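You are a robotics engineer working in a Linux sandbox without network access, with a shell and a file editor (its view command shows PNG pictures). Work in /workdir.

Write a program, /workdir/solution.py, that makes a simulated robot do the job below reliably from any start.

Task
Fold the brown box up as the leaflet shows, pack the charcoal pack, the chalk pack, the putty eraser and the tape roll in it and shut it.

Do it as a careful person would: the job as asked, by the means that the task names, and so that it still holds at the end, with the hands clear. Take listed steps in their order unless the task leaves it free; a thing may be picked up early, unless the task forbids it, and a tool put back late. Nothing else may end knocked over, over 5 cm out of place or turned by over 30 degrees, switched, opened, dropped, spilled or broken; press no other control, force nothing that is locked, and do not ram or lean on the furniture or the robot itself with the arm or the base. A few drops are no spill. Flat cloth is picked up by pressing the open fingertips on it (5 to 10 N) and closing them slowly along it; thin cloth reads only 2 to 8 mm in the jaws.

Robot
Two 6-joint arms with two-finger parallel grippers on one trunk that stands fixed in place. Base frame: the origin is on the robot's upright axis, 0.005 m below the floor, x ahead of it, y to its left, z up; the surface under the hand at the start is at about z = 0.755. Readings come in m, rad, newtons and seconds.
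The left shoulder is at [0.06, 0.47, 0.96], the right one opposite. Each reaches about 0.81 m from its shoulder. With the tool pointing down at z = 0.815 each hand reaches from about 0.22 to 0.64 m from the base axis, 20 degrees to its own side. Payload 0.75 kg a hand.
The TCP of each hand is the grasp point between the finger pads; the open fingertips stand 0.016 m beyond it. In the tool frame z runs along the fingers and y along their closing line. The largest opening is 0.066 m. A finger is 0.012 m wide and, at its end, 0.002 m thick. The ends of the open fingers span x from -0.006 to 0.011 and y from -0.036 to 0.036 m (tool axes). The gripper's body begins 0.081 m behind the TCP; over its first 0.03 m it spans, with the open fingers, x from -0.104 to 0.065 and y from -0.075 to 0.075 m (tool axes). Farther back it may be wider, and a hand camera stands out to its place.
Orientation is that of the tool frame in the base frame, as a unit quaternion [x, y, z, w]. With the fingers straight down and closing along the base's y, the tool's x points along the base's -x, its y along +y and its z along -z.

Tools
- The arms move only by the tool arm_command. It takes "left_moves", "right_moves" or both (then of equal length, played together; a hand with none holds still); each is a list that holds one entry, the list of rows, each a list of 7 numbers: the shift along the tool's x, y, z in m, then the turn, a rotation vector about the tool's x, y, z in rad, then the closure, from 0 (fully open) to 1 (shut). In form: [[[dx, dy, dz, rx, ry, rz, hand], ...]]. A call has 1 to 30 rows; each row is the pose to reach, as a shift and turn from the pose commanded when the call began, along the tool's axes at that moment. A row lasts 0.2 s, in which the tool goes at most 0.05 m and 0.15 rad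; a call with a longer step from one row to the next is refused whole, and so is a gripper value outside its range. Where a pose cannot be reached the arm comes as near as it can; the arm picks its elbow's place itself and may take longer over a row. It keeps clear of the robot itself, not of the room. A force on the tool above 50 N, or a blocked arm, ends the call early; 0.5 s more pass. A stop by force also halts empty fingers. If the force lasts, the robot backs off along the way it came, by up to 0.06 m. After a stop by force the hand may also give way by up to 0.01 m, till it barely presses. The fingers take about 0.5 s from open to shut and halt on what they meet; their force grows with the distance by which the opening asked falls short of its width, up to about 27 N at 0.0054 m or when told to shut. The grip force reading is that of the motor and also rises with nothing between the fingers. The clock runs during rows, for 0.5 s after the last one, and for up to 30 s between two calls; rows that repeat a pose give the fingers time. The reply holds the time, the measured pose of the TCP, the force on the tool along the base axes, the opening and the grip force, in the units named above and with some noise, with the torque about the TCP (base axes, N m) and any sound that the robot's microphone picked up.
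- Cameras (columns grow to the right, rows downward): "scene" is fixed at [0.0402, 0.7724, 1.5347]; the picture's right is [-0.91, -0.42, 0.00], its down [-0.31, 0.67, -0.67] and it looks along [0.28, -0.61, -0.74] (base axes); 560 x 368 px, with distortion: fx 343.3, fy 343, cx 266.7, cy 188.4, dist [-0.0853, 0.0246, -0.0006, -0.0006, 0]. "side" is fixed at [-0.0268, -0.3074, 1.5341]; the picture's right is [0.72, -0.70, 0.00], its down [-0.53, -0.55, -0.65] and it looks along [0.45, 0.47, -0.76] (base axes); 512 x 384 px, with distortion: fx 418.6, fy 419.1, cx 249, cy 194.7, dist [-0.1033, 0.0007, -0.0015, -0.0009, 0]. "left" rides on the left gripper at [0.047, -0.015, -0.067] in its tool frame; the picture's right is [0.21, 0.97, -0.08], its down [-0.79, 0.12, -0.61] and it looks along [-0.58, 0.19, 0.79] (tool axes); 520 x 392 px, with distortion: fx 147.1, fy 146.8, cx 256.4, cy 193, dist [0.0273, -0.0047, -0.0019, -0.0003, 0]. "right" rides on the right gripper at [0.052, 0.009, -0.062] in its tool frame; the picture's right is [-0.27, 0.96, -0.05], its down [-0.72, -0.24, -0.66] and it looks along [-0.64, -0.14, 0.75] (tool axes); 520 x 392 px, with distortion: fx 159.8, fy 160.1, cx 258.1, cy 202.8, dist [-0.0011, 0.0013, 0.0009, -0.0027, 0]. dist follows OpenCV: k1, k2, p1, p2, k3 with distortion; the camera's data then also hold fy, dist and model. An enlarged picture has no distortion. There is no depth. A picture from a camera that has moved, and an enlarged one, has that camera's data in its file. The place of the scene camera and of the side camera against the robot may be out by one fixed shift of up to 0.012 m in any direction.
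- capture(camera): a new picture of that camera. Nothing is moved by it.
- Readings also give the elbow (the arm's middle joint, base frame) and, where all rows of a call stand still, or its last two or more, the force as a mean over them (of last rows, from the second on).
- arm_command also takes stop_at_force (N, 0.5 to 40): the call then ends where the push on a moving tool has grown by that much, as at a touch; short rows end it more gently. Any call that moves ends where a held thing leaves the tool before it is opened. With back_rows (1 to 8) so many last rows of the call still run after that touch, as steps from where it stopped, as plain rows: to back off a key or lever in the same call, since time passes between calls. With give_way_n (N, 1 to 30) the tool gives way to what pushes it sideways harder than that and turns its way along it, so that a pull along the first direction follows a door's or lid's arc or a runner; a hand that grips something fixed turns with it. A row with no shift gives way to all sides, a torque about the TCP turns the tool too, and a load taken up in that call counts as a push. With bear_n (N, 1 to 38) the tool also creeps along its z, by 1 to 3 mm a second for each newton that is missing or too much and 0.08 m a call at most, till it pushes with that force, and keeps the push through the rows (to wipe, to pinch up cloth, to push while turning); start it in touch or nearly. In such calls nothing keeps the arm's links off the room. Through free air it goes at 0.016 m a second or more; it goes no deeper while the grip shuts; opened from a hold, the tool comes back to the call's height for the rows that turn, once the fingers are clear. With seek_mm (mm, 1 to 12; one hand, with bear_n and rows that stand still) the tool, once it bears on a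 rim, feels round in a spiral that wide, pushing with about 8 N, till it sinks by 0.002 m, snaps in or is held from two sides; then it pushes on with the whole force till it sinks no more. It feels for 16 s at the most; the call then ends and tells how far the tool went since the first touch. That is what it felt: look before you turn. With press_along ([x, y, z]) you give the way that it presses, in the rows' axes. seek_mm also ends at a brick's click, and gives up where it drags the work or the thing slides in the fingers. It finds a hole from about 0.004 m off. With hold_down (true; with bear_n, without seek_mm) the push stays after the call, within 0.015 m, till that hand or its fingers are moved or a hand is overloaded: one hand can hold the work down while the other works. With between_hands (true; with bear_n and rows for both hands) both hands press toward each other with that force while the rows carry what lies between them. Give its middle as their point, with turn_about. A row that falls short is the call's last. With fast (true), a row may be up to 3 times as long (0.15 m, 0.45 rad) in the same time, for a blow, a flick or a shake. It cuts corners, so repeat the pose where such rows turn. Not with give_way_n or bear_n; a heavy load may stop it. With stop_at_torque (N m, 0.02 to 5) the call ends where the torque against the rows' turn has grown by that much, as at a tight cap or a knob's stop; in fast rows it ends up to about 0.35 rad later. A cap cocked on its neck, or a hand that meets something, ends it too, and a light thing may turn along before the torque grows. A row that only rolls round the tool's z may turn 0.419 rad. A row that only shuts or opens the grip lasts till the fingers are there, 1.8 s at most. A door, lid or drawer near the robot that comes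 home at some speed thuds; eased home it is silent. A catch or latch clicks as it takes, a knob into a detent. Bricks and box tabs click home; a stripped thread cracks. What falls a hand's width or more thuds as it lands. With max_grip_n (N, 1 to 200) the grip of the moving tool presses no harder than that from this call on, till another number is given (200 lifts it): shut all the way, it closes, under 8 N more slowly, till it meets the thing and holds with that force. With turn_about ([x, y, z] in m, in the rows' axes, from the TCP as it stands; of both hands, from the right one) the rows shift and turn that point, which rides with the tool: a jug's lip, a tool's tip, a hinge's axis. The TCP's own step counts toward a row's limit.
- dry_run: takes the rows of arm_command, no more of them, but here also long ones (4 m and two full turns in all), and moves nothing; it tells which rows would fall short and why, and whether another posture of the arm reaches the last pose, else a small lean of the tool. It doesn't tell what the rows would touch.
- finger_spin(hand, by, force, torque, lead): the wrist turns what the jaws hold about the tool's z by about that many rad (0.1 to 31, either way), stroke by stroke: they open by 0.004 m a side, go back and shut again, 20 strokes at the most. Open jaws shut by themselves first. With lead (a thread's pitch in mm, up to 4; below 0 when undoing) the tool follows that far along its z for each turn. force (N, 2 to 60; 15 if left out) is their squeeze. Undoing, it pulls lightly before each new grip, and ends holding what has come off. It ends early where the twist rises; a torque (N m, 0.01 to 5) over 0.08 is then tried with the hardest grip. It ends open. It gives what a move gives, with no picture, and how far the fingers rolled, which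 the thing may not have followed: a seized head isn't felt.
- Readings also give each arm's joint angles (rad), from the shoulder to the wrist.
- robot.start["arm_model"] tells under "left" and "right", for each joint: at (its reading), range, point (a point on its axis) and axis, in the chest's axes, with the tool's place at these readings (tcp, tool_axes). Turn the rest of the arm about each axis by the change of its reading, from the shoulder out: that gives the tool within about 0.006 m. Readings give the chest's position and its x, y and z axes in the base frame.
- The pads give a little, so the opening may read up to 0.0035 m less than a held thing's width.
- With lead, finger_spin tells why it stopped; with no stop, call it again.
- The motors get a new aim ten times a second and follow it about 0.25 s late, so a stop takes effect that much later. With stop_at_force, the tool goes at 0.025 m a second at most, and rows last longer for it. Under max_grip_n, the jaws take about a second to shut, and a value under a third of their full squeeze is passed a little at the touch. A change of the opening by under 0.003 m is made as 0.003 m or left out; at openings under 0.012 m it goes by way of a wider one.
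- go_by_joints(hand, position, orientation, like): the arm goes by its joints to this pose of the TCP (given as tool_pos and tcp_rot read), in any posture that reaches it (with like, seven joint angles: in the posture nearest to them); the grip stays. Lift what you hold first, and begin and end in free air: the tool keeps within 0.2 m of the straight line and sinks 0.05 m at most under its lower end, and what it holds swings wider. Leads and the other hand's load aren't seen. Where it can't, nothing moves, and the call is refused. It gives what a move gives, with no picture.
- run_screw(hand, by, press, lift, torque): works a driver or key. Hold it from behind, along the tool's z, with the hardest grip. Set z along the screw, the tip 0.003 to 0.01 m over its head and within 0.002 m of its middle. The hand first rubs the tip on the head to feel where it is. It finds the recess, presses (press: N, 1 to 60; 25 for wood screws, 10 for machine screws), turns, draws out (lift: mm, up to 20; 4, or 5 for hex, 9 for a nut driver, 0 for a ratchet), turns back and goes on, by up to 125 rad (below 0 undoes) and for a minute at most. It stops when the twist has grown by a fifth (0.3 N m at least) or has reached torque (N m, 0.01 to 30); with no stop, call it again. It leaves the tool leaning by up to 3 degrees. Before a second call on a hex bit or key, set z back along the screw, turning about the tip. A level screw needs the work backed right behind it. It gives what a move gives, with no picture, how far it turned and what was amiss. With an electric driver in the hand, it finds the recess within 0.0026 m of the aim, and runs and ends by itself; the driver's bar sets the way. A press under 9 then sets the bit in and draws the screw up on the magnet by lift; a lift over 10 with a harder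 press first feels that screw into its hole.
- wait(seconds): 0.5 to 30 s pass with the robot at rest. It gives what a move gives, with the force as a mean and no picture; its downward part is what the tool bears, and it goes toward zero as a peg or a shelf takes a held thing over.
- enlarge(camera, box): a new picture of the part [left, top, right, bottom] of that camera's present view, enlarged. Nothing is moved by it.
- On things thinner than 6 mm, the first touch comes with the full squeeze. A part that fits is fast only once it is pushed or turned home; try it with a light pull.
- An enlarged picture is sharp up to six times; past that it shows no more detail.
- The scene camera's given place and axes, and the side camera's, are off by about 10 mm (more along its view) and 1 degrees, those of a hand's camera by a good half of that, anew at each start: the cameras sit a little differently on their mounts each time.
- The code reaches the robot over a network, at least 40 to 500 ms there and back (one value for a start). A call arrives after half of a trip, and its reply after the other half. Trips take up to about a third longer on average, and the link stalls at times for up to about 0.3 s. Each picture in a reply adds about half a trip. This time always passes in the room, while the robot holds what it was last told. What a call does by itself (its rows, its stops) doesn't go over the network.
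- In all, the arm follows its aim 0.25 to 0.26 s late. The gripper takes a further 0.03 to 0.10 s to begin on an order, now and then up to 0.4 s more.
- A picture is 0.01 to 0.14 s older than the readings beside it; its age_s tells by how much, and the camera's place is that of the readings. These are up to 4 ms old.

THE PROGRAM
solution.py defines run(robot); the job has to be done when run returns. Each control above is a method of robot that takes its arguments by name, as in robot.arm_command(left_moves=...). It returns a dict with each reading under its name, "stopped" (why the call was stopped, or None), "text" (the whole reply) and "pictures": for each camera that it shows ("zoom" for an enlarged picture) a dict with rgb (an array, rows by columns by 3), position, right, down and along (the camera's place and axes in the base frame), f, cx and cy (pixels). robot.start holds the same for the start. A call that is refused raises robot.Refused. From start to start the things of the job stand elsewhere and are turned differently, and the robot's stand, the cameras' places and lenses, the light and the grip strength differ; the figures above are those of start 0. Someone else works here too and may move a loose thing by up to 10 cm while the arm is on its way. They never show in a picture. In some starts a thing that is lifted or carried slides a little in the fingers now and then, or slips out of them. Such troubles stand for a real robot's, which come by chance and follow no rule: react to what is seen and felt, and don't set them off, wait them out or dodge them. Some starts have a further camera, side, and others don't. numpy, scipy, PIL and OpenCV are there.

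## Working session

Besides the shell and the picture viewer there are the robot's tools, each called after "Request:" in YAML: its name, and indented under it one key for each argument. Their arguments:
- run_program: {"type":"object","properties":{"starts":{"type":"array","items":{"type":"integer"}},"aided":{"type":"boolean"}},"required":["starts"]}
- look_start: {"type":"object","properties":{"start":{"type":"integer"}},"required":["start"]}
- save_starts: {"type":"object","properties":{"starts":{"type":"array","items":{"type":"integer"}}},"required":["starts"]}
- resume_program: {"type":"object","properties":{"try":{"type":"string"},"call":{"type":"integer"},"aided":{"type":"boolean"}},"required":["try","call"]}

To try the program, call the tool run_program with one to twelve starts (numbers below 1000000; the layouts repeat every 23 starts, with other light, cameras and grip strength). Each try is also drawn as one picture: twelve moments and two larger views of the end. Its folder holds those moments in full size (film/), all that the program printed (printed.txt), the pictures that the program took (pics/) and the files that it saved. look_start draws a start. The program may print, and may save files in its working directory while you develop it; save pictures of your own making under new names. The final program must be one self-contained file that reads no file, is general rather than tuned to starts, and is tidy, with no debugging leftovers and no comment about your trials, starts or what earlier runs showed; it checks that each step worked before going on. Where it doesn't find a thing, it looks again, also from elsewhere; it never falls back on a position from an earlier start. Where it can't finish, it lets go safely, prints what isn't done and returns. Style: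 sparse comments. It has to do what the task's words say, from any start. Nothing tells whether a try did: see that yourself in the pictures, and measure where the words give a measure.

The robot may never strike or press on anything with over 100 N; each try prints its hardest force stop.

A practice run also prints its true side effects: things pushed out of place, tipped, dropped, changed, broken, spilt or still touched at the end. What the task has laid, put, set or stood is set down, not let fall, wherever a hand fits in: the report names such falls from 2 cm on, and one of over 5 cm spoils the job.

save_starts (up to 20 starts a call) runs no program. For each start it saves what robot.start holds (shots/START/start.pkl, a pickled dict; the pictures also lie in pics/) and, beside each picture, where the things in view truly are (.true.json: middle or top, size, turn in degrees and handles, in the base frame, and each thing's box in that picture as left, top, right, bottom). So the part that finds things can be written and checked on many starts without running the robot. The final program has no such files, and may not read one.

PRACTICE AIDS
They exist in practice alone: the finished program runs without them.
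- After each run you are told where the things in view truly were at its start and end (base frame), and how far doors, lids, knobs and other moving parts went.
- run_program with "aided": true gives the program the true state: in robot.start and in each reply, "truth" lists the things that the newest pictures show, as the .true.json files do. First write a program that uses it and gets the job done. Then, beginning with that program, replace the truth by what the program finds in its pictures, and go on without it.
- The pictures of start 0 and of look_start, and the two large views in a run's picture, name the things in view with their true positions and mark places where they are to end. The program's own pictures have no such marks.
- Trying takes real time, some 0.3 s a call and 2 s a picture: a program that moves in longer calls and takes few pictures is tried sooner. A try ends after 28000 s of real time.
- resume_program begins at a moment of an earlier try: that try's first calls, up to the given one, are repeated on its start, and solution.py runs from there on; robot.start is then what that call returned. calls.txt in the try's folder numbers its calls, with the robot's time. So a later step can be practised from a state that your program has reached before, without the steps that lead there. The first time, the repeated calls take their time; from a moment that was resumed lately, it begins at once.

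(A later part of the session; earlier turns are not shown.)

View /workdir/v/m1.png

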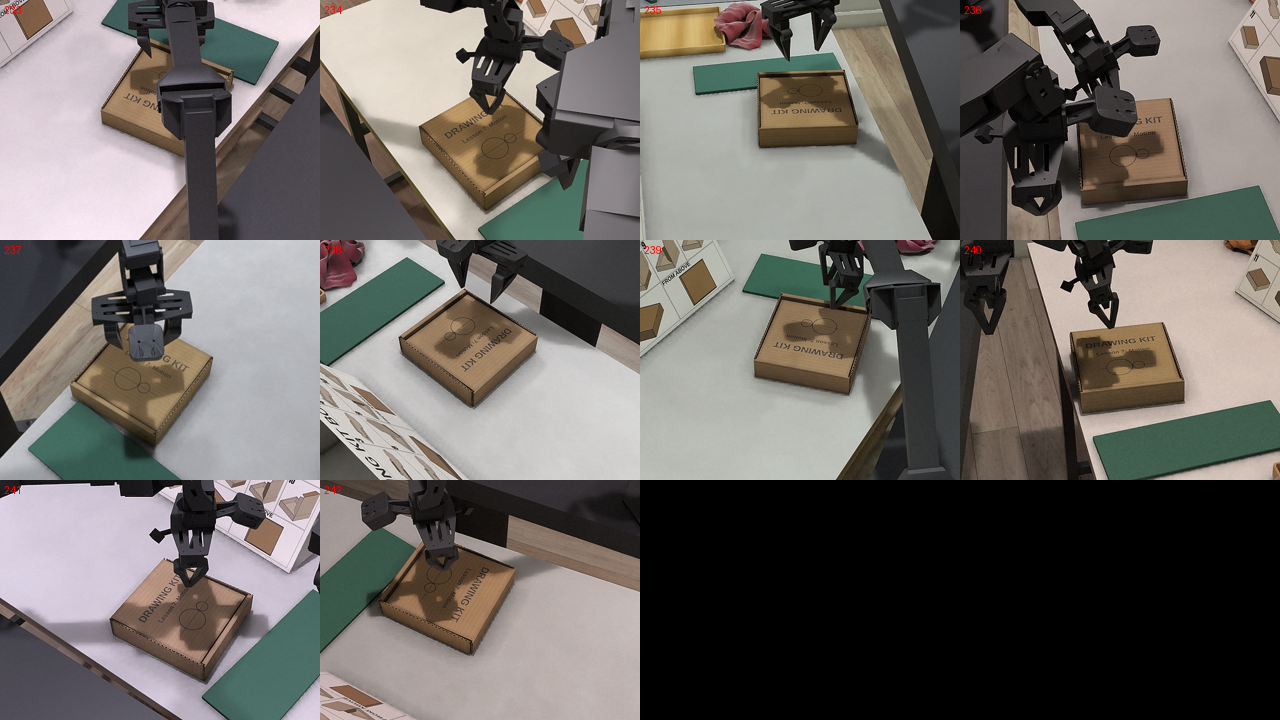

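Request:
run_program:
  starts: [243,244,245,246,247,248,249,250,251,252,253,254]

```text
start 243: the program ran to its end; ended at 2028 s after 769 calls; force stops 0; side effects: none; picture: runs/114_start243/film.png
truly, at the start (base frame, m): brown box middle [0.48, 0.184, 0.76], turned 9.0 degrees; charcoal pack middle [0.597, -0.108, 0.776], turned -80.0 degrees; brown box inside top [0.48, 0.186, 0.761], turned 9.0 degrees; chalk pack middle [0.53, -0.096, 0.775], turned -61.0 degrees; putty eraser middle [0.44, -0.087, 0.775], turned 31.0 degrees; tape roll middle [0.376, -0.065, 0.776], turned 53.0 degrees; brown box left side middle [0.367, 0.167, 0.76], turned to 0.0 degrees (shut 90.0, open 0.0); brown box left front ear middle [0.385, 0.047, 0.76], turned to -0.0 degrees (shut 90.0, open 0.0); brown box left back ear middle [0.35, 0.284, 0.76], turned to 0.0 degrees (shut 90.0, open 0.0); brown box front wall middle [0.498, 0.066, 0.76], turned to -0.0 degrees (shut 90.0, open 0.0); brown box wall top middle [0.502, 0.04, 0.76], turned to 0.0 degrees (shut 90.0, open 0.0); brown box back wall middle [0.462, 0.302, 0.76], turned to -0.0 degrees (shut 90.0, open 0.0); brown box inner wall middle [0.505, 0.015, 0.76], turned to 0.0 degrees (shut 90.0, open 0.0); brown box left lid wing middle [0.342, 0.402, 0.76], turned to 0.0 degrees (shut 90.0, open 0.0); brown box right side middle [0.593, 0.201, 0.76], turned to 0.0 degrees (shut 90.0, open 0.0); narrow green board middle [0.493, -0.098, 0.763], turned -99.0 degrees
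truly, at the end (base frame, m): brown box middle [0.42, 0.095, 0.76], turned -2.0 degrees; charcoal pack middle [0.478, 0.089, 0.771], turned -92.0 degrees; brown box inside top [0.42, 0.096, 0.761], turned -2.0 degrees; chalk pack middle [0.421, 0.068, 0.77], turned -92.0 degrees; putty eraser middle [0.37, 0.072, 0.77], turned 88.0 degrees; tape roll middle [0.381, 0.15, 0.77], turned -110.0 degrees; brown box left back ear middle [0.357, 0.19, 0.783], turned to 89.4 degrees (shut 90.0, open 0.0); brown box back wall middle [0.423, 0.192, 0.783], turned to 87.3 degrees (shut 90.0, open 0.0); brown box left lid wing middle [0.335, 0.102, 0.784], turned to 95.4 degrees (shut 90.0, open 0.0); red drape middle [0.463, -0.288, 0.777], its own corners [[0.431, -0.271, 0.759], [0.38, -0.336, 0.775], [0.531, -0.353, 0.759], [0.491, -0.201, 0.759]], 28% lying open; brown box left side middle [0.329, 0.097, 0.783], turned to 89.6 degrees (shut 90.0, open 0.0); brown box lid middle [0.421, 0.102, 0.802], turned to 94.7 degrees (shut 90.0, open 0.0); brown box right back ear middle [0.489, 0.186, 0.783], turned to 89.4 degrees (shut 90.0, open 0.0); brown box left front ear middle [0.355, 0.003, 0.783], turned to 89.6 degrees (shut 90.0, open 0.0); brown box right lid wing middle [0.507, 0.097, 0.784], turned to 92.6 degrees (shut 90.0, open 0.0); brown box wall top middle [0.418, 0.001, 0.805], turned to 92.4 degrees (shut 90.0, open 0.0)
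truly, parts that move: brown box left side turns from 90 (shut) to 0 (open) degrees: 0 at the start, -0.2 to 136.4 on the way, 89.6 at the end; brown box left front ear turns from 90 (shut) to 0 (open) degrees: -0 at the start, -2.8 to 148.1 on the way, 89.6 at the end; brown box left back ear turns from 90 (shut) to 0 (open) degrees: 0 at the start, -2.9 to 145.1 on the way, 89.4 at the end; brown box front wall turns from 90 (shut) to 0 (open) degrees: -0 at the start, -2.6 to 92.1 on the way, 89.4 at the end; brown box wall top turns from 90 (shut) to 0 (open) degrees: 0 at the start, -0.1 to 93.8 on the way, 92.4 at the end; brown box back wall turns from 90 (shut) to 0 (open) degrees: -0 at the start, -1.7 to 90.5 on the way, 87.3 at the end; brown box inner wall turns from 90 (shut) to 0 (open) degrees: 0 at the start, 0 to 126.8 on the way, 86.7 at the end; brown box left lid wing turns from 90 (shut) to 0 (open) degrees: 0 at the start, 0 to 160.7 on the way, 95.4 at the end

start 244: the program ran to its end; ended at 1757 s after 781 calls; force stops 0; side effects: none; picture: runs/114_start244/film.png
truly, at the start (base frame, m): brown box middle [0.458, 0.309, 0.76], turned 6.0 degrees; charcoal pack middle [0.603, 0.051, 0.776], turned 127.0 degrees; brown box inside top [0.458, 0.311, 0.761], turned 6.0 degrees; chalk pack middle [0.525, 0.007, 0.775], turned -67.0 degrees; putty eraser middle [0.442, 0.005, 0.774], turned 129.0 degrees; tape roll middle [0.386, -0.041, 0.775], turned -3.0 degrees; brown box left side middle [0.345, 0.296, 0.76], turned to 0.0 degrees (shut 90.0, open 0.0); brown box back wall middle [0.445, 0.427, 0.76], turned to -0.0 degrees (shut 90.0, open 0.0); brown box right side middle [0.572, 0.322, 0.76], turned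 to 0.0 degrees (shut 90.0, open 0.0); brown box front wall middle [0.472, 0.19, 0.76], turned to -0.0 degrees (shut 90.0, open 0.0); brown box left back ear middle [0.332, 0.414, 0.76], turned to 0.0 degrees (shut 90.0, open 0.0); brown box wall top middle [0.474, 0.165, 0.76], turned to -0.0 degrees (shut 90.0, open 0.0); brown box right back ear middle [0.558, 0.439, 0.76], turned to 0.0 degrees (shut 90.0, open 0.0); brown box left front ear middle [0.359, 0.175, 0.76], turned to -0.0 degrees (shut 90.0, open 0.0); brown box inner wall middle [0.477, 0.139, 0.76], turned to 0.0 degrees (shut 90.0, open 0.0); brown box right front ear middle [0.585, 0.201, 0.76], turned to -0.0 degrees (shut 90.0, open 0.0)
truly, at the end (base frame, m): brown box middle [0.394, 0.173, 0.76], turned 4.0 degrees; charcoal pack middle [0.376, 0.233, 0.771], turned 5.0 degrees; brown box inside top [0.394, 0.174, 0.761], turned 4.0 degrees; chalk pack middle [0.424, 0.153, 0.77], turned -86.0 degrees; putty eraser middle [0.353, 0.181, 0.769], turned 4.0 degrees; tape roll middle [0.359, 0.12, 0.77], turned -54.0 degrees; brown box left back ear middle [0.321, 0.261, 0.782], turned to 89.4 degrees (shut 90.0, open 0.0); brown box back wall middle [0.387, 0.27, 0.782], turned to 87.3 degrees (shut 90.0, open 0.0); brown box left lid wing middle [0.309, 0.171, 0.784], turned to 96.3 degrees (shut 90.0, open 0.0); brown box left side middle [0.303, 0.166, 0.782], turned to 89.9 degrees (shut 90.0, open 0.0); brown box lid middle [0.394, 0.18, 0.802], turned to 94.3 degrees (shut 90.0, open 0.0); brown box right back ear middle [0.453, 0.271, 0.782], turned to 89.4 degrees (shut 90.0, open 0.0); brown box wall top middle [0.401, 0.079, 0.805], turned to 92.2 degrees (shut 90.0, open 0.0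); brown box left front ear middle [0.338, 0.075, 0.782], turned to 89.6 degrees (shut 90.0, open 0.0); brown box right lid wing middle [0.478, 0.183, 0.785], turned to 97.6 degrees (shut 90.0, open 0.0); red drape middle [0.503, -0.262, 0.777], its own corners [[0.469, -0.252, 0.759], [0.434, -0.327, 0.775], [0.587, -0.309, 0.759], [0.512, -0.172, 0.759]], 28% lying open
truly, parts that move: brown box left side turns from 90 (shut) to 0 (open) degrees: 0 at the start, 0 to 136.5 on the way, 89.9 at the end; brown box back wall turns from 90 (shut) to 0 (open) degrees: -0 at the start, -1.7 to 90.5 on the way, 87.3 at the end; brown box right side turns from 90 (shut) to 0 (open) degrees: 0 at the start, 0 to 137.3 on the way, 89.6 at the end; brown box front wall turns from 90 (shut) to 0 (open) degrees: -0 at the start, -3.1 to 91.9 on the way, 89.4 at the end; brown box left back ear turns from 90 (shut) to 0 (open) degrees: 0 at the start, -3 to 144.4 on the way, 89.4 at the end; brown box wall top turns from 90 (shut) to 0 (open) degrees: -0 at the start, -0.2 to 93.8 on the way, 92.2 at the end; brown box right back ear turns from 90 (shut) to 0 (open) degrees: 0 at the start, -4.3 to 144.7 on the way, 89.4 at the end; brown box left front ear turns from 90 (shut) to 0 (open) degrees: -0 at the start, -2.9 to 146 on the way, 89.6 at the end

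start 245: the program ran to its end; ended at 1872 s after 785 calls; force stops 0; side effects: none; picture: runs/114_start245/film.png
truly, at the start (base frame, m): brown box middle [0.437, 0.188, 0.754], turned 4.0 degrees; charcoal pack middle [0.555, -0.121, 0.77], turned 108.0 degrees; brown box inside top [0.437, 0.19, 0.756], turned 4.0 degrees; chalk pack middle [0.483, -0.119, 0.77], turned 77.0 degrees; putty eraser middle [0.426, -0.104, 0.769], turned 5.0 degrees; tape roll middle [0.358, -0.093, 0.771], turned 163.0 degrees; brown box left side middle [0.323, 0.181, 0.754], turned to 0.0 degrees (shut 90.0, open 0.0); brown box left front ear middle [0.331, 0.059, 0.754], turned to -0.0 degrees (shut 90.0, open 0.0); narrow green board middle [0.451, -0.105, 0.757], turned -102.0 degrees; brown box left back ear middle [0.316, 0.299, 0.754], turned to 0.0 degrees (shut 90.0, open 0.0); brown box front wall middle [0.445, 0.069, 0.754], turned to -0.0 degrees (shut 90.0, open 0.0); brown box wall top middle [0.447, 0.043, 0.754], turned to -0.0 degrees (shut 90.0, open 0.0); red drape middle [0.406, -0.323, 0.771], its own corners [[0.374, -0.307, 0.753], [0.327, -0.374, 0.77], [0.478, -0.382, 0.753], [0.43, -0.235, 0.753]], 28% lying open; brown box back wall middle [0.43, 0.307, 0.754], turned to -0.0 degrees (shut 90.0, open 0.0); brown box inner wall middle [0.448, 0.018, 0.754], turned to 0.0 degrees (shut 90.0, open 0.0); brown box right side middle [0.551, 0.195, 0.754], turned to 0.0 degrees (shut 90.0, open 0.0)
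truly, at the end (base frame, m): brown box middle [0.415, 0.098, 0.754], turned 1.0 degrees; charcoal pack middle [0.464, 0.094, 0.764], turned 93.0 degrees; brown box inside top [0.415, 0.099, 0.756], turned 1.0 degrees; chalk pack middle [0.414, 0.071, 0.765], turned 91.0 degrees; putty eraser middle [0.361, 0.06, 0.764], turned 90.0 degrees; tape roll middle [0.37, 0.153, 0.766], turned 16.0 degrees; brown box left back ear middle [0.347, 0.19, 0.777], turned to 89.4 degrees (shut 90.0, open 0.0); red drape middle [0.406, -0.323, 0.771], its own corners [[0.374, -0.307, 0.753], [0.327, -0.374, 0.77], [0.478, -0.382, 0.753], [0.43, -0.235, 0.753]], 28% lying open; brown box back wall middle [0.414, 0.195, 0.777], turned to 87.4 degrees (shut 90.0, open 0.0); brown box left lid wing middle [0.33, 0.101, 0.778], turned to 97.0 degrees (shut 90.0, open 0.0); brown box left side middle [0.323, 0.096, 0.777], turned to 89.6 degrees (shut 90.0, open 0.0); brown box lid middle [0.415, 0.105, 0.796], turned to 94.7 degrees (shut 90.0, open 0.0); brown box right back ear middle [0.48, 0.192, 0.777], turned to 89.4 degrees (shut 90.0, open 0.0); narrow green board middle [0.451, -0.105, 0.757], turned -102.0 degrees; brown box right lid wing middle [0.5, 0.104, 0.778], turned to 97.7 degrees (shut 90.0, open 0.0)
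truly, parts that move: brown box left side turns from 90 (shut) to 0 (open) degrees: 0 at the start, 0 to 136.4 on the way, 89.6 at the end; brown box left front ear turns from 90 (shut) to 0 (open) degrees: -0 at the start, -2.6 to 144.8 on the way, 89.6 at the end; brown box left back ear turns from 90 (shut) to 0 (open) degrees: 0 at the start, -2.8 to 145.7 on the way, 89.4 at the end; brown box front wall turns from 90 (shut) to 0 (open) degrees: -0 at the start, -1.9 to 90.7 on the way, 89.4 at the end; brown box wall top turns from 90 (shut) to 0 (open) degrees: -0 at the start, -0.1 to 93.8 on the way, 92.2 at the end; brown box back wall turns from 90 (shut) to 0 (open) degrees: -0 at the start, -2.2 to 90.5 on the way, 87.4 at the end; brown box inner wall turns from 90 (shut) to 0 (open) degrees: 0 at the start, 0 to 129.8 on the way, 86.9 at the end; brown box right side turns from 90 (shut) to 0 (open) degrees: 0 at the start, 0 to 137.4 on the way, 89.6 at the end

start 246: the program ran to its end; ended at 1862 s after 800 calls; force stops 0; side effects: none; picture: runs/114_start246/film.png
truly, at the start (base frame, m): brown box middle [0.429, 0.153, 0.749], turned 9.0 degrees; charcoal pack middle [0.561, -0.155, 0.765], turned -104.0 degrees; brown box inside top [0.429, 0.154, 0.751], turned 9.0 degrees; chalk pack middle [0.485, -0.154, 0.765], turned 106.0 degrees; putty eraser middle [0.421, -0.169, 0.765], turned -129.0 degrees; tape roll middle [0.331, -0.169, 0.766], turned 71.0 degrees; narrow green board middle [0.446, -0.171, 0.752], turned -82.0 degrees; brown box inner wall middle [0.456, -0.016, 0.749], turned to 0.0 degrees (shut 90.0, open 0.0); brown box left front ear middle [0.335, 0.015, 0.749], turned to -0.0 degrees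 (shut 90.0, open 0.0); brown box wall top middle [0.452, 0.009, 0.749], turned to 0.0 degrees (shut 90.0, open 0.0); red drape middle [0.455, -0.364, 0.766], its own corners [[0.422, -0.352, 0.748], [0.382, -0.424, 0.765], [0.533, -0.416, 0.748], [0.47, -0.274, 0.748]], 28% lying open; brown box front wall middle [0.448, 0.035, 0.749], turned to -0.0 degrees (shut 90.0, open 0.0); brown box left side middle [0.316, 0.135, 0.749], turned to 0.0 degrees (shut 90.0, open 0.0); brown box left back ear middle [0.298, 0.252, 0.749], turned to 0.0 degrees (shut 90.0, open 0.0); brown box right front ear middle [0.561, 0.05, 0.749], turned to -0.0 degrees (shut 90.0, open 0.0); brown box back wall middle [0.41, 0.271, 0.749], turned to -0.0 degrees (shut 90.0, open 0.0)
truly, at the end (base frame, m): brown box middle [0.398, 0.002, 0.749], turned 2.0 degrees; charcoal pack middle [0.402, 0.065, 0.759], turned -178.0 degrees; brown box inside top [0.398, 0.004, 0.751], turned 2.0 degrees; chalk pack middle [0.437, -0.023, 0.759], turned 92.0 degrees; putty eraser middle [0.358, 0.012, 0.76], turned -179.0 degrees; red drape middle [0.455, -0.364, 0.766], its own corners [[0.422, -0.352, 0.748], [0.382, -0.424, 0.765], [0.533, -0.416, 0.748], [0.47, -0.274, 0.748]], 28% lying open; brown box left back ear middle [0.329, 0.094, 0.772], turned to 89.4 degrees (shut 90.0, open 0.0); brown box wall top middle [0.4, -0.091, 0.794], turned to 92.2 degrees (shut 90.0, open 0.0); brown box left front ear middle [0.337, -0.093, 0.772], turned to 89.6 degrees (shut 90.0, open 0.0); brown box back wall middle [0.395, 0.1, 0.772], turned to 87.4 degrees (shut 90.0, open 0.0); brown box front wall middle [0.4, -0.095, 0.772], turned to 89.4 degrees (shut 90.0, open 0.0); narrow green board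 middle [0.446, -0.171, 0.752], turned -82.0 degrees; brown box inner wall middle [0.4, -0.088, 0.772], turned to 86.9 degrees (shut 90.0, open 0.0); brown box lid flap middle [0.4, -0.083, 0.769], turned to 84.9 degrees (shut 90.0, open 0.0); brown box right back ear middle [0.461, 0.097, 0.772], turned to 89.4 degrees (shut 90.0, open 0.0); brown box left lid wing middle [0.313, 0.004, 0.773], turned to 96.5 degrees (shut 90.0, open 0.0)
truly, parts that move: brown box inner wall turns from 90 (shut) to 0 (open) degrees: 0 at the start, 0 to 135.6 on the way, 86.9 at the end; brown box left front ear turns from 90 (shut) to 0 (open) degrees: -0 at the start, -3.7 to 145.5 on the way, 89.6 at the end; brown box wall top turns from 90 (shut) to 0 (open) degrees: 0 at the start, 0 to 93.8 on the way, 92.2 at the end; brown box front wall turns from 90 (shut) to 0 (open) degrees: -0 at the start, -2.5 to 90.9 on the way, 89.4 at the end; brown box left side turns from 90 (shut) to 0 (open) degrees: 0 at the start, 0 to 137 on the way, 89.6 at the end; brown box left back ear turns from 90 (shut) to 0 (open) degrees: 0 at the start, -3.8 to 145.6 on the way, 89.4 at the end; brown box right front ear turns from 90 (shut) to 0 (open) degrees: -0 at the start, -4.6 to 145.6 on the way, 89.6 at the end; brown box back wall turns from 90 (shut) to 0 (open) degrees: -0 at the start, -2 to 90.5 on the way, 87.4 at the end

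start 247: the program ran to its end; ended at 1748 s after 785 calls; force stops 0; side effects: none; picture: runs/114_start247/film.png
truly, at the start (base frame, m): brown box middle [0.441, 0.307, 0.754], turned 4.0 degrees; charcoal pack middle [0.618, 0.036, 0.771], turned 110.0 degrees; brown box inside top [0.441, 0.309, 0.756], turned 4.0 degrees; chalk pack middle [0.548, -0.001, 0.77], turned -97.0 degrees; putty eraser middle [0.477, -0.033, 0.769], turned -158.0 degrees; tape roll middle [0.412, -0.042, 0.771], turned 166.0 degrees; brown box left front ear middle [0.336, 0.178, 0.754], turned to -0.0 degrees (shut 90.0, open 0.0); brown box front wall middle [0.449, 0.188, 0.754], turned to -0.0 degrees (shut 90.0, open 0.0); brown box wall top middle [0.451, 0.162, 0.754], turned to 0.0 degrees (shut 90.0, open 0.0); brown box left side middle [0.327, 0.299, 0.754], turned to 0.0 degrees (shut 90.0, open 0.0); brown box inner wall middle [0.453, 0.137, 0.754], turned to 0.0 degrees (shut 90.0, open 0.0); brown box right front ear middle [0.563, 0.194, 0.754], turned to -0.0 degrees (shut 90.0, open 0.0); brown box left back ear middle [0.319, 0.418, 0.754], turned to 0.0 degrees (shut 90.0, open 0.0); brown box right side middle [0.555, 0.315, 0.754], turned to 0.0 degrees (shut 90.0, open 0.0); brown box back wall middle [0.433, 0.426, 0.754], turned to -0.0 degrees (shut 90.0, open 0.0); narrow green board middle [0.512, -0.006, 0.757], turned -67.0 degrees
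truly, at the end (base frame, m): brown box middle [0.407, 0.153, 0.754], turned 6.0 degrees; charcoal pack middle [0.404, 0.144, 0.765], turned 21.0 degrees; brown box inside top [0.407, 0.155, 0.756], turned 6.0 degrees; chalk pack middle [0.43, 0.216, 0.764], turned 7.0 degrees; putty eraser middle [0.353, 0.191, 0.764], turned 95.0 degrees; tape roll middle [0.45, 0.106, 0.766], turned 133.0 degrees; brown box left back ear middle [0.332, 0.239, 0.777], turned to 89.4 degrees (shut 90.0, open 0.0); brown box back wall middle [0.397, 0.25, 0.777], turned to 87.4 degrees (shut 90.0, open 0.0); brown box left lid wing middle [0.322, 0.149, 0.778], turned to 96.5 degrees (shut 90.0, open 0.0); brown box left side middle [0.316, 0.143, 0.777], turned to 89.6 degrees (shut 90.0, open 0.0); brown box lid middle [0.406, 0.16, 0.796], turned to 94.7 degrees (shut 90.0, open 0.0); brown box right back ear middle [0.463, 0.253, 0.777], turned to 89.4 degrees (shut 90.0, open 0.0); brown box wall top middle [0.417, 0.06, 0.799], turned to 92.2 degrees (shut 90.0, open 0.0); brown box right lid wing middle [0.491, 0.166, 0.778], turned to 97.0 degrees (shut 90.0, open 0.0); brown box left front ear middle [0.354, 0.053, 0.777], turned to 89.6 degrees (shut 90.0, open 0.0); brown box right side middle [0.498, 0.162, 0.777], turned to 89.6 degrees (shut 90.0, open 0.0)
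truly, parts that move: brown box left front ear turns from 90 (shut) to 0 (open) degrees: -0 at the start, -5.2 to 147 on the way, 89.6 at the end; brown box front wall turns from 90 (shut) to 0 (open) degrees: -0 at the start, -2.3 to 90.6 on the way, 89.4 at the end; brown box wall top turns from 90 (shut) to 0 (open) degrees: 0 at the start, -0.1 to 93.8 on the way, 92.2 at the end; brown box left side turns from 90 (shut) to 0 (open) degrees: 0 at the start, 0 to 138 on the way, 89.6 at the end; brown box inner wall turns from 90 (shut) to 0 (open) degrees: 0 at the start, 0 to 127.9 on the way, 86.9 at the end; brown box right front ear turns from 90 (shut) to 0 (open) degrees: -0 at the start, -4.9 to 145.3 on the way, 89.6 at the end; brown box left back ear turns from 90 (shut) to 0 (open) degrees: 0 at the start, -5.4 to 144.9 on the way, 89.4 at the end; brown box right side turns from 90 (shut) to 0 (open) degrees: 0 at the start, 0 to 137.8 on the way, 89.6 at the end

start 248: the program ran to its end; ended at 1847 s after 835 calls; force stops 0; side effects: none; picture: runs/114_start248/film.png
truly, at the start (base frame, m): brown box middle [0.385, 0.099, 0.756], turned 10.0 degrees; charcoal pack middle [0.605, -0.207, 0.771], turned -79.0 degrees; brown box inside top [0.385, 0.101, 0.757], turned 10.0 degrees; chalk pack middle [0.511, -0.203, 0.771], turned 92.0 degrees; putty eraser middle [0.449, -0.174, 0.77], turned -79.0 degrees; tape roll middle [0.375, -0.206, 0.772], turned -131.0 degrees; brown box left side middle [0.273, 0.079, 0.756], turned to 0.0 degrees (shut 90.0, open 0.0); brown box back wall middle [0.364, 0.217, 0.756], turned to -0.0 degrees (shut 90.0, open 0.0); narrow green board middle [0.492, -0.196, 0.758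], turned -92.0 degrees; brown box front wall middle [0.407, -0.018, 0.756], turned to -0.0 degrees (shut 90.0, open 0.0); brown box left back ear middle [0.252, 0.196, 0.756], turned to 0.0 degrees (shut 90.0, open 0.0); brown box inner wall middle [0.416, -0.069, 0.756], turned to 0.0 degrees (shut 90.0, open 0.0); brown box left front ear middle [0.295, -0.041, 0.756], turned to -0.0 degrees (shut 90.0, open 0.0); brown box right side middle [0.498, 0.12, 0.756], turned to 0.0 degrees (shut 90.0, open 0.0); brown box wall top middle [0.411, -0.044, 0.756], turned to -0.0 degrees (shut 90.0, open 0.0); brown box right back ear middle [0.476, 0.236, 0.756], turned to 0.0 degrees (shut 90.0, open 0.0)
truly, at the end (base frame, m): brown box middle [0.387, 0.002, 0.756], turned -1.0 degrees; charcoal pack middle [0.437, -0.014, 0.766], turned -91.0 degrees; brown box inside top [0.387, 0.004, 0.757], turned -1.0 degrees; chalk pack middle [0.391, 0.044, 0.766], turned 89.0 degrees; putty eraser middle [0.339, 0.036, 0.765], turned -92.0 degrees; tape roll middle [0.342, -0.028, 0.767], turned -146.0 degrees; brown box left back ear middle [0.322, 0.097, 0.779], turned to 89.4 degrees (shut 90.0, open 0.0); brown box wall top middle [0.385, -0.091, 0.801], turned to 92.2 degrees (shut 90.0, open 0.0); brown box back wall middle [0.388, 0.1, 0.779], turned to 87.4 degrees (shut 90.0, open 0.0); brown box front wall middle [0.385, -0.094, 0.779], turned to 89.4 degrees (shut 90.0, open 0.0); brown box inner wall middle [0.386, -0.087, 0.779], turned to 86.9 degrees (shut 90.0, open 0.0); brown box lid flap middle [0.386, -0.083, 0.776], turned to 84.9 degrees (shut 90.0, open 0.0); narrow green board middle [0.493, -0.196, 0.758], turned -92.0 degrees; brown box right front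 ear middle [0.449, -0.092, 0.779], turned to 89.6 degrees (shut 90.0, open 0.0); brown box left lid wing middle [0.302, 0.008, 0.78], turned to 97.5 degrees (shut 90.0, open 0.0); brown box lid middle [0.387, 0.01, 0.798], turned to 94.7 degrees (shut 90.0, open 0.0)
truly, parts that move: brown box left side turns from 90 (shut) to 0 (open) degrees: 0 at the start, 0 to 137.8 on the way, 89.5 at the end; brown box back wall turns from 90 (shut) to 0 (open) degrees: -0 at the start, -1.6 to 90.5 on the way, 87.4 at the end; brown box front wall turns from 90 (shut) to 0 (open) degrees: -0 at the start, -1.5 to 90.7 on the way, 89.4 at the end; brown box left back ear turns from 90 (shut) to 0 (open) degrees: 0 at the start, -4.8 to 146.4 on the way, 89.4 at the end; brown box inner wall turns from 90 (shut) to 0 (open) degrees: 0 at the start, 0 to 129.7 on the way, 86.9 at the end; brown box left front ear turns from 90 (shut) to 0 (open) degrees: -0 at the start, -4.6 to 145.1 on the way, 89.6 at the end; brown box right side turns from 90 (shut) to 0 (open) degrees: 0 at the start, 0 to 138.4 on the way, 89.6 at the end; brown box wall top turns from 90 (shut) to 0 (open) degrees: -0 at the start, -0 to 93.9 on the way, 92.2 at the end

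start 249: the program ran to its end; ended at 2050 s after 947 calls; force stops 0; side effects: none; picture: runs/114_start249/film.png
truly, at the start (base frame, m): brown box middle [0.449, 0.172, 0.742], turned 3.0 degrees; charcoal pack middle [0.544, -0.11, 0.759], turned 86.0 degrees; brown box inside top [0.449, 0.174, 0.744], turned 3.0 degrees; chalk pack middle [0.467, -0.098, 0.758], turned -150.0 degrees; putty eraser middle [0.373, -0.085, 0.757], turned -111.0 degrees; tape roll middle [0.294, -0.124, 0.759], turned -143.0 degrees; brown box back wall middle [0.443, 0.291, 0.742], turned to -0.0 degrees (shut 90.0, open 0.0); brown box left back ear middle [0.329, 0.285, 0.742], turned to 0.0 degrees (shut 90.0, open 0.0); brown box left side middle [0.335, 0.166, 0.742], turned to 0.0 degrees (shut 90.0, open 0.0); brown box right back ear middle [0.556, 0.297, 0.742], turned to 0.0 degrees (shut 90.0, open 0.0); brown box right side middle [0.563, 0.178, 0.742], turned to 0.0 degrees (shut 90.0, open 0.0); brown box lid middle [0.437, 0.405, 0.742], turned to 0.0 degrees (shut 90.0, open 0.0); brown box front wall middle [0.455, 0.053, 0.742], turned to -0.0 degrees (shut 90.0, open 0.0); brown box left lid wing middle [0.332, 0.403, 0.742], turned to 0.0 degrees (shut 90.0, open 0.0); brown box right lid wing middle [0.541, 0.414, 0.742], turned to 0.0 degrees (shut 90.0, open 0.0); brown box wall top middle [0.456, 0.027, 0.742], turned to -0.0 degrees (shut 90.0, open 0.0)
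truly, at the end (base frame, m): brown box middle [0.396, 0.059, 0.742], turned -5.0 degrees; charcoal pack middle [0.443, 0.036, 0.753], turned 86.0 degrees; brown box inside top [0.397, 0.061, 0.744], turned -5.0 degrees; chalk pack middle [0.39, 0.032, 0.752], turned -95.0 degrees; putty eraser middle [0.345, 0.036, 0.752], turned -95.0 degrees; tape roll middle [0.36, 0.112, 0.753], turned 88.0 degrees; red drape middle [0.378, -0.346, 0.76], its own corners [[0.347, -0.326, 0.742], [0.294, -0.39, 0.758], [0.443, -0.41, 0.742], [0.409, -0.259, 0.742]], 29% lying open; brown box left back ear middle [0.339, 0.158, 0.765], turned to 89.4 degrees (shut 90.0, open 0.0); brown box back wall middle [0.405, 0.156, 0.765], turned to 87.4 degrees (shut 90.0, open 0.0); brown box left lid wing middle [0.312, 0.071, 0.767], turned to 96.7 degrees (shut 90.0, open 0.0); brown box left side middle [0.305, 0.067, 0.765], turned to 89.5 degrees (shut 90.0, open 0.0); brown box lid middle [0.397, 0.066, 0.784], turned to 94.6 degrees (shut 90.0, open 0.0); brown box right back ear middle [0.471, 0.146, 0.765], turned to 89.4 degrees (shut 90.0, open 0.0); brown box wall top middle [0.388, -0.034, 0.787], turned to 92.3 degrees (shut 90.0, open 0.0); narrow green board middle [0.418, -0.106, 0.745], turned -93.0 degrees; brown box left front ear middle [0.325, -0.028, 0.765], turned to 89.6 degrees (shut 90.0, open 0.0)
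truly, parts that move: brown box back wall turns from 90 (shut) to 0 (open) degrees: -0 at the start, -2.9 to 90.5 on the way, 87.4 at the end; brown box left back ear turns from 90 (shut) to 0 (open) degrees: 0 at the start, -3 to 146 on the way, 89.4 at the end; brown box left side turns from 90 (shut) to 0 (open) degrees: 0 at the start, -0.3 to 136.6 on the way, 89.5 at the end; brown box right back ear turns from 90 (shut) to 0 (open) degrees: 0 at the start, -5.2 to 145.1 on the way, 89.4 at the end; brown box right side turns from 90 (shut) to 0 (open) degrees: 0 at the start, 0 to 138 on the way, 89.7 at the end; brown box lid turns from 90 (shut) to 0 (open) degrees: 0 at the start, -3 to 94.6 on the way, 94.6 at the end; brown box front wall turns from 90 (shut) to 0 (open) degrees: -0 at the start, -2.1 to 90.6 on the way, 89.4 at the end; brown box left lid wing turns from 90 (shut) to 0 (open) degrees: 0 at the start, 0 to 162.3 on the way, 96.7 at the end

start 250: the program ran to its end; ended at 2079 s after 858 calls; force stops 0; side effects: none; picture: runs/114_start250/film.png
truly, at the start (base frame, m): brown box middle [0.505, 0.205, 0.758], turned 20.0 degrees; charcoal pack middle [0.662, -0.156, 0.773], turned -84.0 degrees; brown box inside top [0.504, 0.206, 0.759], turned 20.0 degrees; chalk pack middle [0.601, -0.154, 0.772], turned 93.0 degrees; putty eraser middle [0.513, -0.141, 0.773], turned 14.0 degrees; tape roll middle [0.435, -0.096, 0.773], turned -49.0 degrees; red drape middle [0.505, -0.328, 0.774], its own corners [[0.474, -0.311, 0.757], [0.424, -0.377, 0.773], [0.575, -0.391, 0.757], [0.533, -0.242, 0.757]], 28% lying open; brown box left side middle [0.397, 0.166, 0.758], turned to 0.0 degrees (shut 90.0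, open 0.0); narrow green board middle [0.554, -0.135, 0.76], turned -101.0 degrees; brown box left front ear middle [0.438, 0.052, 0.758], turned to 0.0 degrees (shut 90.0, open 0.0); brown box left back ear middle [0.358, 0.278, 0.758], turned to 0.0 degrees (shut 90.0, open 0.0); brown box front wall middle [0.545, 0.092, 0.758], turned to -0.0 degrees (shut 90.0, open 0.0); brown box wall top middle [0.554, 0.068, 0.758], turned to -0.0 degrees (shut 90.0, open 0.0); brown box back wall middle [0.465, 0.317, 0.758], turned to -0.0 degrees (shut 90.0, open 0.0); brown box inner wall middle [0.562, 0.044, 0.758], turned to 0.0 degrees (shut 90.0, open 0.0); brown box left lid wing middle [0.327, 0.392, 0.758], turned to 0.0 degrees (shut 90.0, open 0.0)
truly, at the end (base frame, m): brown box middle [0.458, 0.066, 0.758], turned -2.0 degrees; charcoal pack middle [0.511, 0.085, 0.768], turned -98.0 degrees; brown box inside top [0.458, 0.067, 0.759], turned -2.0 degrees; chalk pack middle [0.455, 0.037, 0.768], turned 88.0 degrees; putty eraser middle [0.409, 0.037, 0.768], turned -93.0 degrees; tape roll middle [0.429, 0.118, 0.768], turned 89.0 degrees; brown box left back ear middle [0.395, 0.162, 0.78], turned to 89.4 degrees (shut 90.0, open 0.0); brown box back wall middle [0.461, 0.163, 0.78], turned to 87.4 degrees (shut 90.0, open 0.0); brown box left lid wing middle [0.373, 0.073, 0.782], turned to 95.4 degrees (shut 90.0, open 0.0); red drape middle [0.505, -0.328, 0.774], its own corners [[0.474, -0.311, 0.757], [0.424, -0.377, 0.773], [0.575, -0.391, 0.757], [0.533, -0.242, 0.757]], 28% lying open; brown box left side middle [0.366, 0.069, 0.78], turned to 89.6 degrees (shut 90.0, open 0.0); brown box lid middle [0.458, 0.073, 0.799], turned to 94.7 degrees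 (shut 90.0, open 0.0); brown box right back ear middle [0.527, 0.157, 0.78], turned to 89.4 degrees (shut 90.0, open 0.0); brown box left front ear middle [0.391, -0.025, 0.78], turned to 89.6 degrees (shut 90.0, open 0.0); brown box wall top middle [0.454, -0.028, 0.802], turned to 92.2 degrees (shut 90.0, open 0.0)
truly, parts that move: brown box left side turns from 90 (shut) to 0 (open) degrees: 0 at the start, 0 to 137 on the way, 89.6 at the end; brown box left front ear turns from 90 (shut) to 0 (open) degrees: 0 at the start, -3.6 to 148.6 on the way, 89.6 at the end; brown box left back ear turns from 90 (shut) to 0 (open) degrees: 0 at the start, -3.8 to 145.9 on the way, 89.4 at the end; brown box front wall turns from 90 (shut) to 0 (open) degrees: -0 at the start, -3.8 to 90.6 on the way, 89.4 at the end; brown box wall top turns from 90 (shut) to 0 (open) degrees: -0 at the start, -0.1 to 93.8 on the way, 92.2 at the end; brown box back wall turns from 90 (shut) to 0 (open) degrees: -0 at the start, -1.9 to 90.5 on the way, 87.4 at the end; brown box inner wall turns from 90 (shut) to 0 (open) degrees: 0 at the start, 0 to 129.3 on the way, 86.9 at the end; brown box left lid wing turns from 90 (shut) to 0 (open) degrees: 0 at the start, 0 to 160.2 on the way, 95.4 at the end

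start 251: the program ran to its end; ended at 1787 s after 827 calls; force stops 0; side effects: none; picture: runs/114_start251/film.png
truly, at the start (base frame, m): brown box middle [0.475, 0.168, 0.754], turned 14.0 degrees; charcoal pack middle [0.656, -0.211, 0.77], turned -120.0 degrees; brown box inside top [0.475, 0.17, 0.756], turned 14.0 degrees; chalk pack middle [0.563, -0.229, 0.769], turned 68.0 degrees; putty eraser middle [0.474, -0.268, 0.769], turned -52.0 degrees; tape roll middle [0.413, -0.238, 0.77], turned -159.0 degrees; brown box left side middle [0.365, 0.14, 0.754], turned to 0.0 degrees (shut 90.0, open 0.0); narrow green board middle [0.528, -0.239, 0.757], turned -83.0 degrees; brown box left front ear middle [0.395, 0.022, 0.754], turned to -0.0 degrees (shut 90.0, open 0.0); brown box left back ear middle [0.336, 0.255, 0.754], turned to 0.0 degrees (shut 90.0, open 0.0); red drape middle [0.507, -0.447, 0.771], its own corners [[0.475, -0.432, 0.753], [0.43, -0.502, 0.77], [0.584, -0.504, 0.753], [0.529, -0.359, 0.753]], 27% lying open; brown box front wall middle [0.505, 0.052, 0.754], turned to -0.0 degrees (shut 90.0, open 0.0); brown box wall top middle [0.511, 0.027, 0.754], turned to -0.0 degrees (shut 90.0, open 0.0); brown box inner wall middle [0.517, 0.003, 0.754], turned to 0.0 degrees (shut 90.0, open 0.0); brown box back wall middle [0.446, 0.283, 0.754], turned to -0.0 degrees (shut 90.0, open 0.0); brown box left lid wing middle [0.316, 0.371, 0.754], turned to 0.0 degrees (shut 90.0, open 0.0)
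truly, at the end (base frame, m): brown box middle [0.417, 0.003, 0.754], turned 2.0 degrees; charcoal pack middle [0.437, 0.034, 0.765], turned -88.0 degrees; brown box inside top [0.417, 0.005, 0.756], turned 2.0 degrees; chalk pack middle [0.376, 0.046, 0.765], turned 92.0 degrees; putty eraser middle [0.45, -0.052, 0.764], turned -177.0 degrees; tape roll middle [0.38, -0.043, 0.765], turned 177.0 degrees; brown box left front ear middle [0.358, -0.093, 0.777], turned to 89.6 degrees (shut 90.0, open 0.0); brown box left back ear middle [0.347, 0.093, 0.777], turned to 89.5 degrees (shut 90.0, open 0.0); brown box wall top middle [0.421, -0.091, 0.799], turned to 92.2 degrees (shut 90.0, open 0.0); brown box back wall middle [0.413, 0.1, 0.777], turned to 88.8 degrees (shut 90.0, open 0.0); brown box front wall middle [0.421, -0.094, 0.777], turned to 89.4 degrees (shut 90.0, open 0.0); brown box inner wall middle [0.421, -0.087, 0.777], turned to 86.9 degrees (shut 90.0, open 0.0); brown box lid flap middle [0.421, -0.083, 0.775], turned to 86.7 degrees (shut 90.0, open 0.0); red drape middle [0.507, -0.447, 0.771], its own corners [[0.475, -0.432, 0.753], [0.43, -0.502, 0.77], [0.584, -0.504, 0.753], [0.529, -0.359, 0.753]], 27% lying open; narrow green board middle [0.528, -0.239, 0.757], turned -83.0 degrees; brown box right back ear middle [0.479, 0.099, 0.777], turned to 89.5 degrees (shut 90.0, open 0.0)
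truly, parts that move: brown box left side turns from 90 (shut) to 0 (open) degrees: 0 at the start, -0.3 to 136.6 on the way, 89.5 at the end; brown box left front ear turns from 90 (shut) to 0 (open) degrees: -0 at the start, -3.1 to 147.1 on the way, 89.6 at the end; brown box left back ear turns from 90 (shut) to 0 (open) degrees: 0 at the start, -3.2 to 145.9 on the way, 89.5 at the end; brown box front wall turns from 90 (shut) to 0 (open) degrees: -0 at the start, -2 to 91.6 on the way, 89.4 at the end; brown box wall top turns from 90 (shut) to 0 (open) degrees: -0 at the start, -0 to 93.7 on the way, 92.2 at the end; brown box inner wall turns from 90 (shut) to 0 (open) degrees: 0 at the start, 0 to 126.1 on the way, 86.9 at the end; brown box back wall turns from 90 (shut) to 0 (open) degrees: -0 at the start, -2.1 to 90.6 on the way, 88.8 at the end; brown box left lid wing turns from 90 (shut) to 0 (open) degrees: 0 at the start, 0 to 161.1 on the way, 95.6 at the end

start 252: the program ran to its end; ended at 1892 s after 837 calls; force stops 0; side effects: none; picture: runs/114_start252/film.png
truly, at the start (base frame, m): brown box middle [0.406, 0.082, 0.743], turned 16.0 degrees; charcoal pack middle [0.578, -0.165, 0.759], turned 116.0 degrees; brown box inside top [0.405, 0.083, 0.744], turned 16.0 degrees; chalk pack middle [0.486, -0.169, 0.758], turned -164.0 degrees; putty eraser middle [0.409, -0.193, 0.758], turned 110.0 degrees; tape roll middle [0.332, -0.205, 0.758], turned -75.0 degrees; narrow green board middle [0.455, -0.191, 0.745], turned -78.0 degrees; brown box left front ear middle [0.329, -0.067, 0.743], turned to -0.0 degrees (shut 90.0, open 0.0); brown box left side middle [0.296, 0.051, 0.743], turned to 0.0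 degrees (shut 90.0, open 0.0); brown box inner wall middle [0.452, -0.083, 0.743], turned to 0.0 degrees (shut 90.0, open 0.0); brown box wall top middle [0.445, -0.058, 0.743], turned to 0.0 degrees (shut 90.0, open 0.0); brown box back wall middle [0.373, 0.196, 0.743], turned to -0.0 degrees (shut 90.0, open 0.0); brown box left back ear middle [0.264, 0.165, 0.743], turned to 0.0 degrees (shut 90.0, open 0.0); brown box front wall middle [0.438, -0.033, 0.743], turned to -0.0 degrees (shut 90.0, open 0.0); brown box right side middle [0.516, 0.112, 0.743], turned to 0.0 degrees (shut 90.0, open 0.0); brown box right back ear middle [0.483, 0.227, 0.743], turned to 0.0 degrees (shut 90.0, open 0.0)
truly, at the end (base frame, m): brown box middle [0.395, 0.0, 0.743], turned 0.0 degrees; charcoal pack middle [0.383, 0.062, 0.754], turned 180.0 degrees; brown box inside top [0.395, 0.002, 0.744], turned 0.0 degrees; chalk pack middle [0.423, -0.019, 0.754], turned -90.0 degrees; putty eraser middle [0.354, 0.012, 0.753], turned -1.0 degrees; tape roll middle [0.356, -0.048, 0.754], turned -111.0 degrees; brown box left back ear middle [0.33, 0.094, 0.766], turned to 89.4 degrees (shut 90.0, open 0.0); brown box wall top middle [0.395, -0.094, 0.788], turned to 92.2 degrees (shut 90.0, open 0.0); brown box left front ear middle [0.331, -0.093, 0.766], turned to 89.6 degrees (shut 90.0, open 0.0); red drape middle [0.435, -0.427, 0.76], its own corners [[0.4, -0.413, 0.742], [0.36, -0.486, 0.758], [0.517, -0.483, 0.742], [0.448, -0.335, 0.742]], 29% lying open; brown box back wall middle [0.396, 0.098, 0.766], turned to 87.4 degrees (shut 90.0, open 0.0); brown box front wall middle [0.395, -0.097, 0.766], turned to 89.4 degrees (shut 90.0, open 0.0); brown box inner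 wall middle [0.395, -0.09, 0.766], turned to 86.9 degrees (shut 90.0, open 0.0); narrow green board middle [0.455, -0.191, 0.745], turned -78.0 degrees; brown box lid flap middle [0.395, -0.085, 0.763], turned to 84.9 degrees (shut 90.0, open 0.0); brown box right back ear middle [0.462, 0.093, 0.766], turned to 89.4 degrees (shut 90.0, open 0.0)
truly, parts that move: brown box left front ear turns from 90 (shut) to 0 (open) degrees: -0 at the start, -3.3 to 145.2 on the way, 89.6 at the end; brown box left side turns from 90 (shut) to 0 (open) degrees: 0 at the start, 0 to 136.8 on the way, 89.6 at the end; brown box inner wall turns from 90 (shut) to 0 (open) degrees: 0 at the start, 0 to 127.8 on the way, 86.9 at the end; brown box wall top turns from 90 (shut) to 0 (open) degrees: 0 at the start, 0 to 93.9 on the way, 92.2 at the end; brown box back wall turns from 90 (shut) to 0 (open) degrees: -0 at the start, -1.9 to 90.5 on the way, 87.4 at the end; brown box left back ear turns from 90 (shut) to 0 (open) degrees: 0 at the start, -3.5 to 147.1 on the way, 89.4 at the end; brown box front wall turns from 90 (shut) to 0 (open) degrees: -0 at the start, -1.3 to 90.8 on the way, 89.4 at the end; brown box right side turns from 90 (shut) to 0 (open) degrees: 0 at the start, 0 to 137.2 on the way, 89.6 at the end

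start 253: the program ran to its end; ended at 1721 s after 748 calls; force stops 0; side effects: none; picture: runs/114_start253/film.png
truly, at the start (base frame, m): brown box middle [0.468, 0.219, 0.756], turned 13.0 degrees; charcoal pack middle [0.326, -0.111, 0.771], turned 107.0 degrees; brown box inside top [0.468, 0.221, 0.758], turned 13.0 degrees; chalk pack middle [0.409, -0.101, 0.771], turned 160.0 degrees; putty eraser middle [0.484, -0.08, 0.771], turned 111.0 degrees; tape roll middle [0.576, -0.013, 0.771], turned -128.0 degrees; brown box left side middle [0.357, 0.193, 0.756], turned to 0.0 degrees (shut 90.0, open 0.0); brown box left front ear middle [0.386, 0.074, 0.756], turned to -0.0 degrees (shut 90.0, open 0.0); brown box left back ear middle [0.33, 0.308, 0.756], turned to 0.0 degrees (shut 90.0, open 0.0); brown box front wall middle [0.496, 0.103, 0.756], turned to -0.0 degrees (shut 90.0, open 0.0); brown box back wall middle [0.44, 0.335, 0.756], turned to -0.0 degrees (shut 90.0, open 0.0); brown box wall top middle [0.502, 0.078, 0.756], turned to -0.0 degrees (shut 90.0, open 0.0); brown box inner wall middle [0.508, 0.053, 0.756], turned to 0.0 degrees (shut 90.0, open 0.0); brown box right side middle [0.579, 0.246, 0.756], turned to 0.0 degrees (shut 90.0, open 0.0); brown box right front ear middle [0.607, 0.128, 0.756], turned to -0.0 degrees (shut 90.0, open 0.0); brown box left lid wing middle [0.311, 0.425, 0.756], turned to 0.0 degrees (shut 90.0, open 0.0)
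truly, at the end (base frame, m): brown box middle [0.402, 0.104, 0.756], turned 4.0 degrees; charcoal pack middle [0.383, 0.167, 0.766], turned 4.0 degrees; brown box inside top [0.402, 0.106, 0.758], turned 4.0 degrees; chalk pack middle [0.435, 0.084, 0.766], turned -86.0 degrees; putty eraser middle [0.366, 0.045, 0.766], turned -176.0 degrees; tape roll middle [0.366, 0.103, 0.767], turned 134.0 degrees; brown box left back ear middle [0.33, 0.193, 0.779], turned to 89.4 degrees (shut 90.0, open 0.0); brown box back wall middle [0.395, 0.202, 0.779], turned to 87.3 degrees (shut 90.0, open 0.0); red drape middle [0.419, -0.323, 0.773], its own corners [[0.386, -0.309, 0.755], [0.342, -0.379, 0.772], [0.495, -0.379, 0.755], [0.438, -0.234, 0.755]], 28% lying open; brown box left lid wing middle [0.317, 0.103, 0.78], turned to 96.7 degrees (shut 90.0, open 0.0); brown box left side middle [0.311, 0.098, 0.779], turned to 90.0 degrees (shut 90.0, open 0.0); brown box lid middle [0.402, 0.111, 0.798], turned to 94.6 degrees (shut 90.0, open 0.0); brown box right back ear middle [0.462, 0.202, 0.779], turned to 89.4 degrees (shut 90.0, open 0.0); brown box right lid wing middle [0.486, 0.115, 0.781], turned to 97.3 degrees (shut 90.0, open 0.0); brown box right side middle [0.493, 0.111, 0.779], turned to 89.6 degrees (shut 90.0, open 0.0)
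truly, parts that move: brown box left side turns from 90 (shut) to 0 (open) degrees: 0 at the start, -0.4 to 137.4 on the way, 90 at the end; brown box left front ear turns from 90 (shut) to 0 (open) degrees: -0 at the start, -4.3 to 144.4 on the way, 89.6 at the end; brown box left back ear turns from 90 (shut) to 0 (open) degrees: 0 at the start, -4.4 to 144.8 on the way, 89.4 at the end; brown box front wall turns from 90 (shut) to 0 (open) degrees: -0 at the start, -2 to 90.7 on the way, 89.4 at the end; brown box back wall turns from 90 (shut) to 0 (open) degrees: -0 at the start, -1.7 to 90.5 on the way, 87.3 at the end; brown box wall top turns from 90 (shut) to 0 (open) degrees: -0 at the start, -0 to 93.9 on the way, 92.2 at the end; brown box inner wall turns from 90 (shut) to 0 (open) degrees: 0 at the start, 0 to 132.4 on the way, 86.9 at the end; brown box right side turns from 90 (shut) to 0 (open) degrees: 0 at the start, -0.2 to 138.4 on the way, 89.6 at the end

start 254: the program ran to its end; ended at 2014 s after 854 calls; force stops 0; side effects: none; picture: runs/114_start254/film.png
truly, at the start (base frame, m): brown box middle [0.39, 0.204, 0.743], turned -23.0 degrees; charcoal pack middle [0.594, -0.037, 0.758], turned -93.0 degrees; brown box inside top [0.391, 0.206, 0.745], turned -23.0 degrees; chalk pack middle [0.522, -0.057, 0.758], turned -110.0 degrees; putty eraser middle [0.447, -0.047, 0.759], turned 168.0 degrees; tape roll middle [0.366, -0.045, 0.759], turned 157.0 degrees; brown box left side middle [0.285, 0.249, 0.743], turned to 0.0 degrees (shut 90.0, open 0.0); brown box left back ear middle [0.332, 0.358, 0.743], turned to 0.0 degrees (shut 90.0, open 0.0); brown box back wall middle [0.437, 0.314, 0.743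], turned to -0.0 degrees (shut 90.0, open 0.0); brown box left front ear middle [0.238, 0.137, 0.743], turned to -0.0 degrees (shut 90.0, open 0.0); brown box inner wall middle [0.323, 0.047, 0.743], turned to 0.0 degrees (shut 90.0, open 0.0); brown box front wall middle [0.344, 0.095, 0.743], turned to -0.0 degrees (shut 90.0, open 0.0); brown box wall top middle [0.333, 0.071, 0.743], turned to 0.0 degrees (shut 90.0, open 0.0); brown box right side middle [0.495, 0.16, 0.743], turned to 0.0 degrees (shut 90.0, open 0.0); brown box right back ear middle [0.542, 0.269, 0.743], turned to 0.0 degrees (shut 90.0, open 0.0); narrow green board middle [0.483, -0.052, 0.746], turned -82.0 degrees
truly, at the end (base frame, m): brown box middle [0.391, 0.108, 0.743], turned 5.0 degrees; charcoal pack middle [0.434, 0.108, 0.753], turned -83.0 degrees; brown box inside top [0.391, 0.11, 0.745], turned 5.0 degrees; chalk pack middle [0.385, 0.085, 0.753], turned -84.0 degrees; putty eraser middle [0.335, 0.055, 0.754], turned -80.0 degrees; tape roll middle [0.343, 0.161, 0.754], turned 63.0 degrees; brown box left back ear middle [0.316, 0.195, 0.766], turned to 89.4 degrees (shut 90.0, open 0.0); brown box back wall middle [0.382, 0.205, 0.766], turned to 87.4 degrees (shut 90.0, open 0.0); brown box lid middle [0.39, 0.115, 0.785], turned to 94.7 degrees (shut 90.0, open 0.0); brown box left lid wing middle [0.306, 0.105, 0.767], turned to 96.4 degrees (shut 90.0, open 0.0); brown box left side middle [0.3, 0.099, 0.766], turned to 89.5 degrees (shut 90.0, open 0.0); red drape middle [0.463, -0.298, 0.76], its own corners [[0.43, -0.287, 0.742], [0.393, -0.362, 0.759], [0.545, -0.347, 0.742], [0.474, -0.208, 0.742]], 28% lying open; brown box right back ear middle [0.448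, 0.207, 0.766], turned to 89.4 degrees (shut 90.0, open 0.0); brown box right lid wing middle [0.475, 0.12, 0.767], turned to 97.1 degrees (shut 90.0, open 0.0); brown box right side middle [0.482, 0.116, 0.766], turned to 89.6 degrees (shut 90.0, open 0.0)
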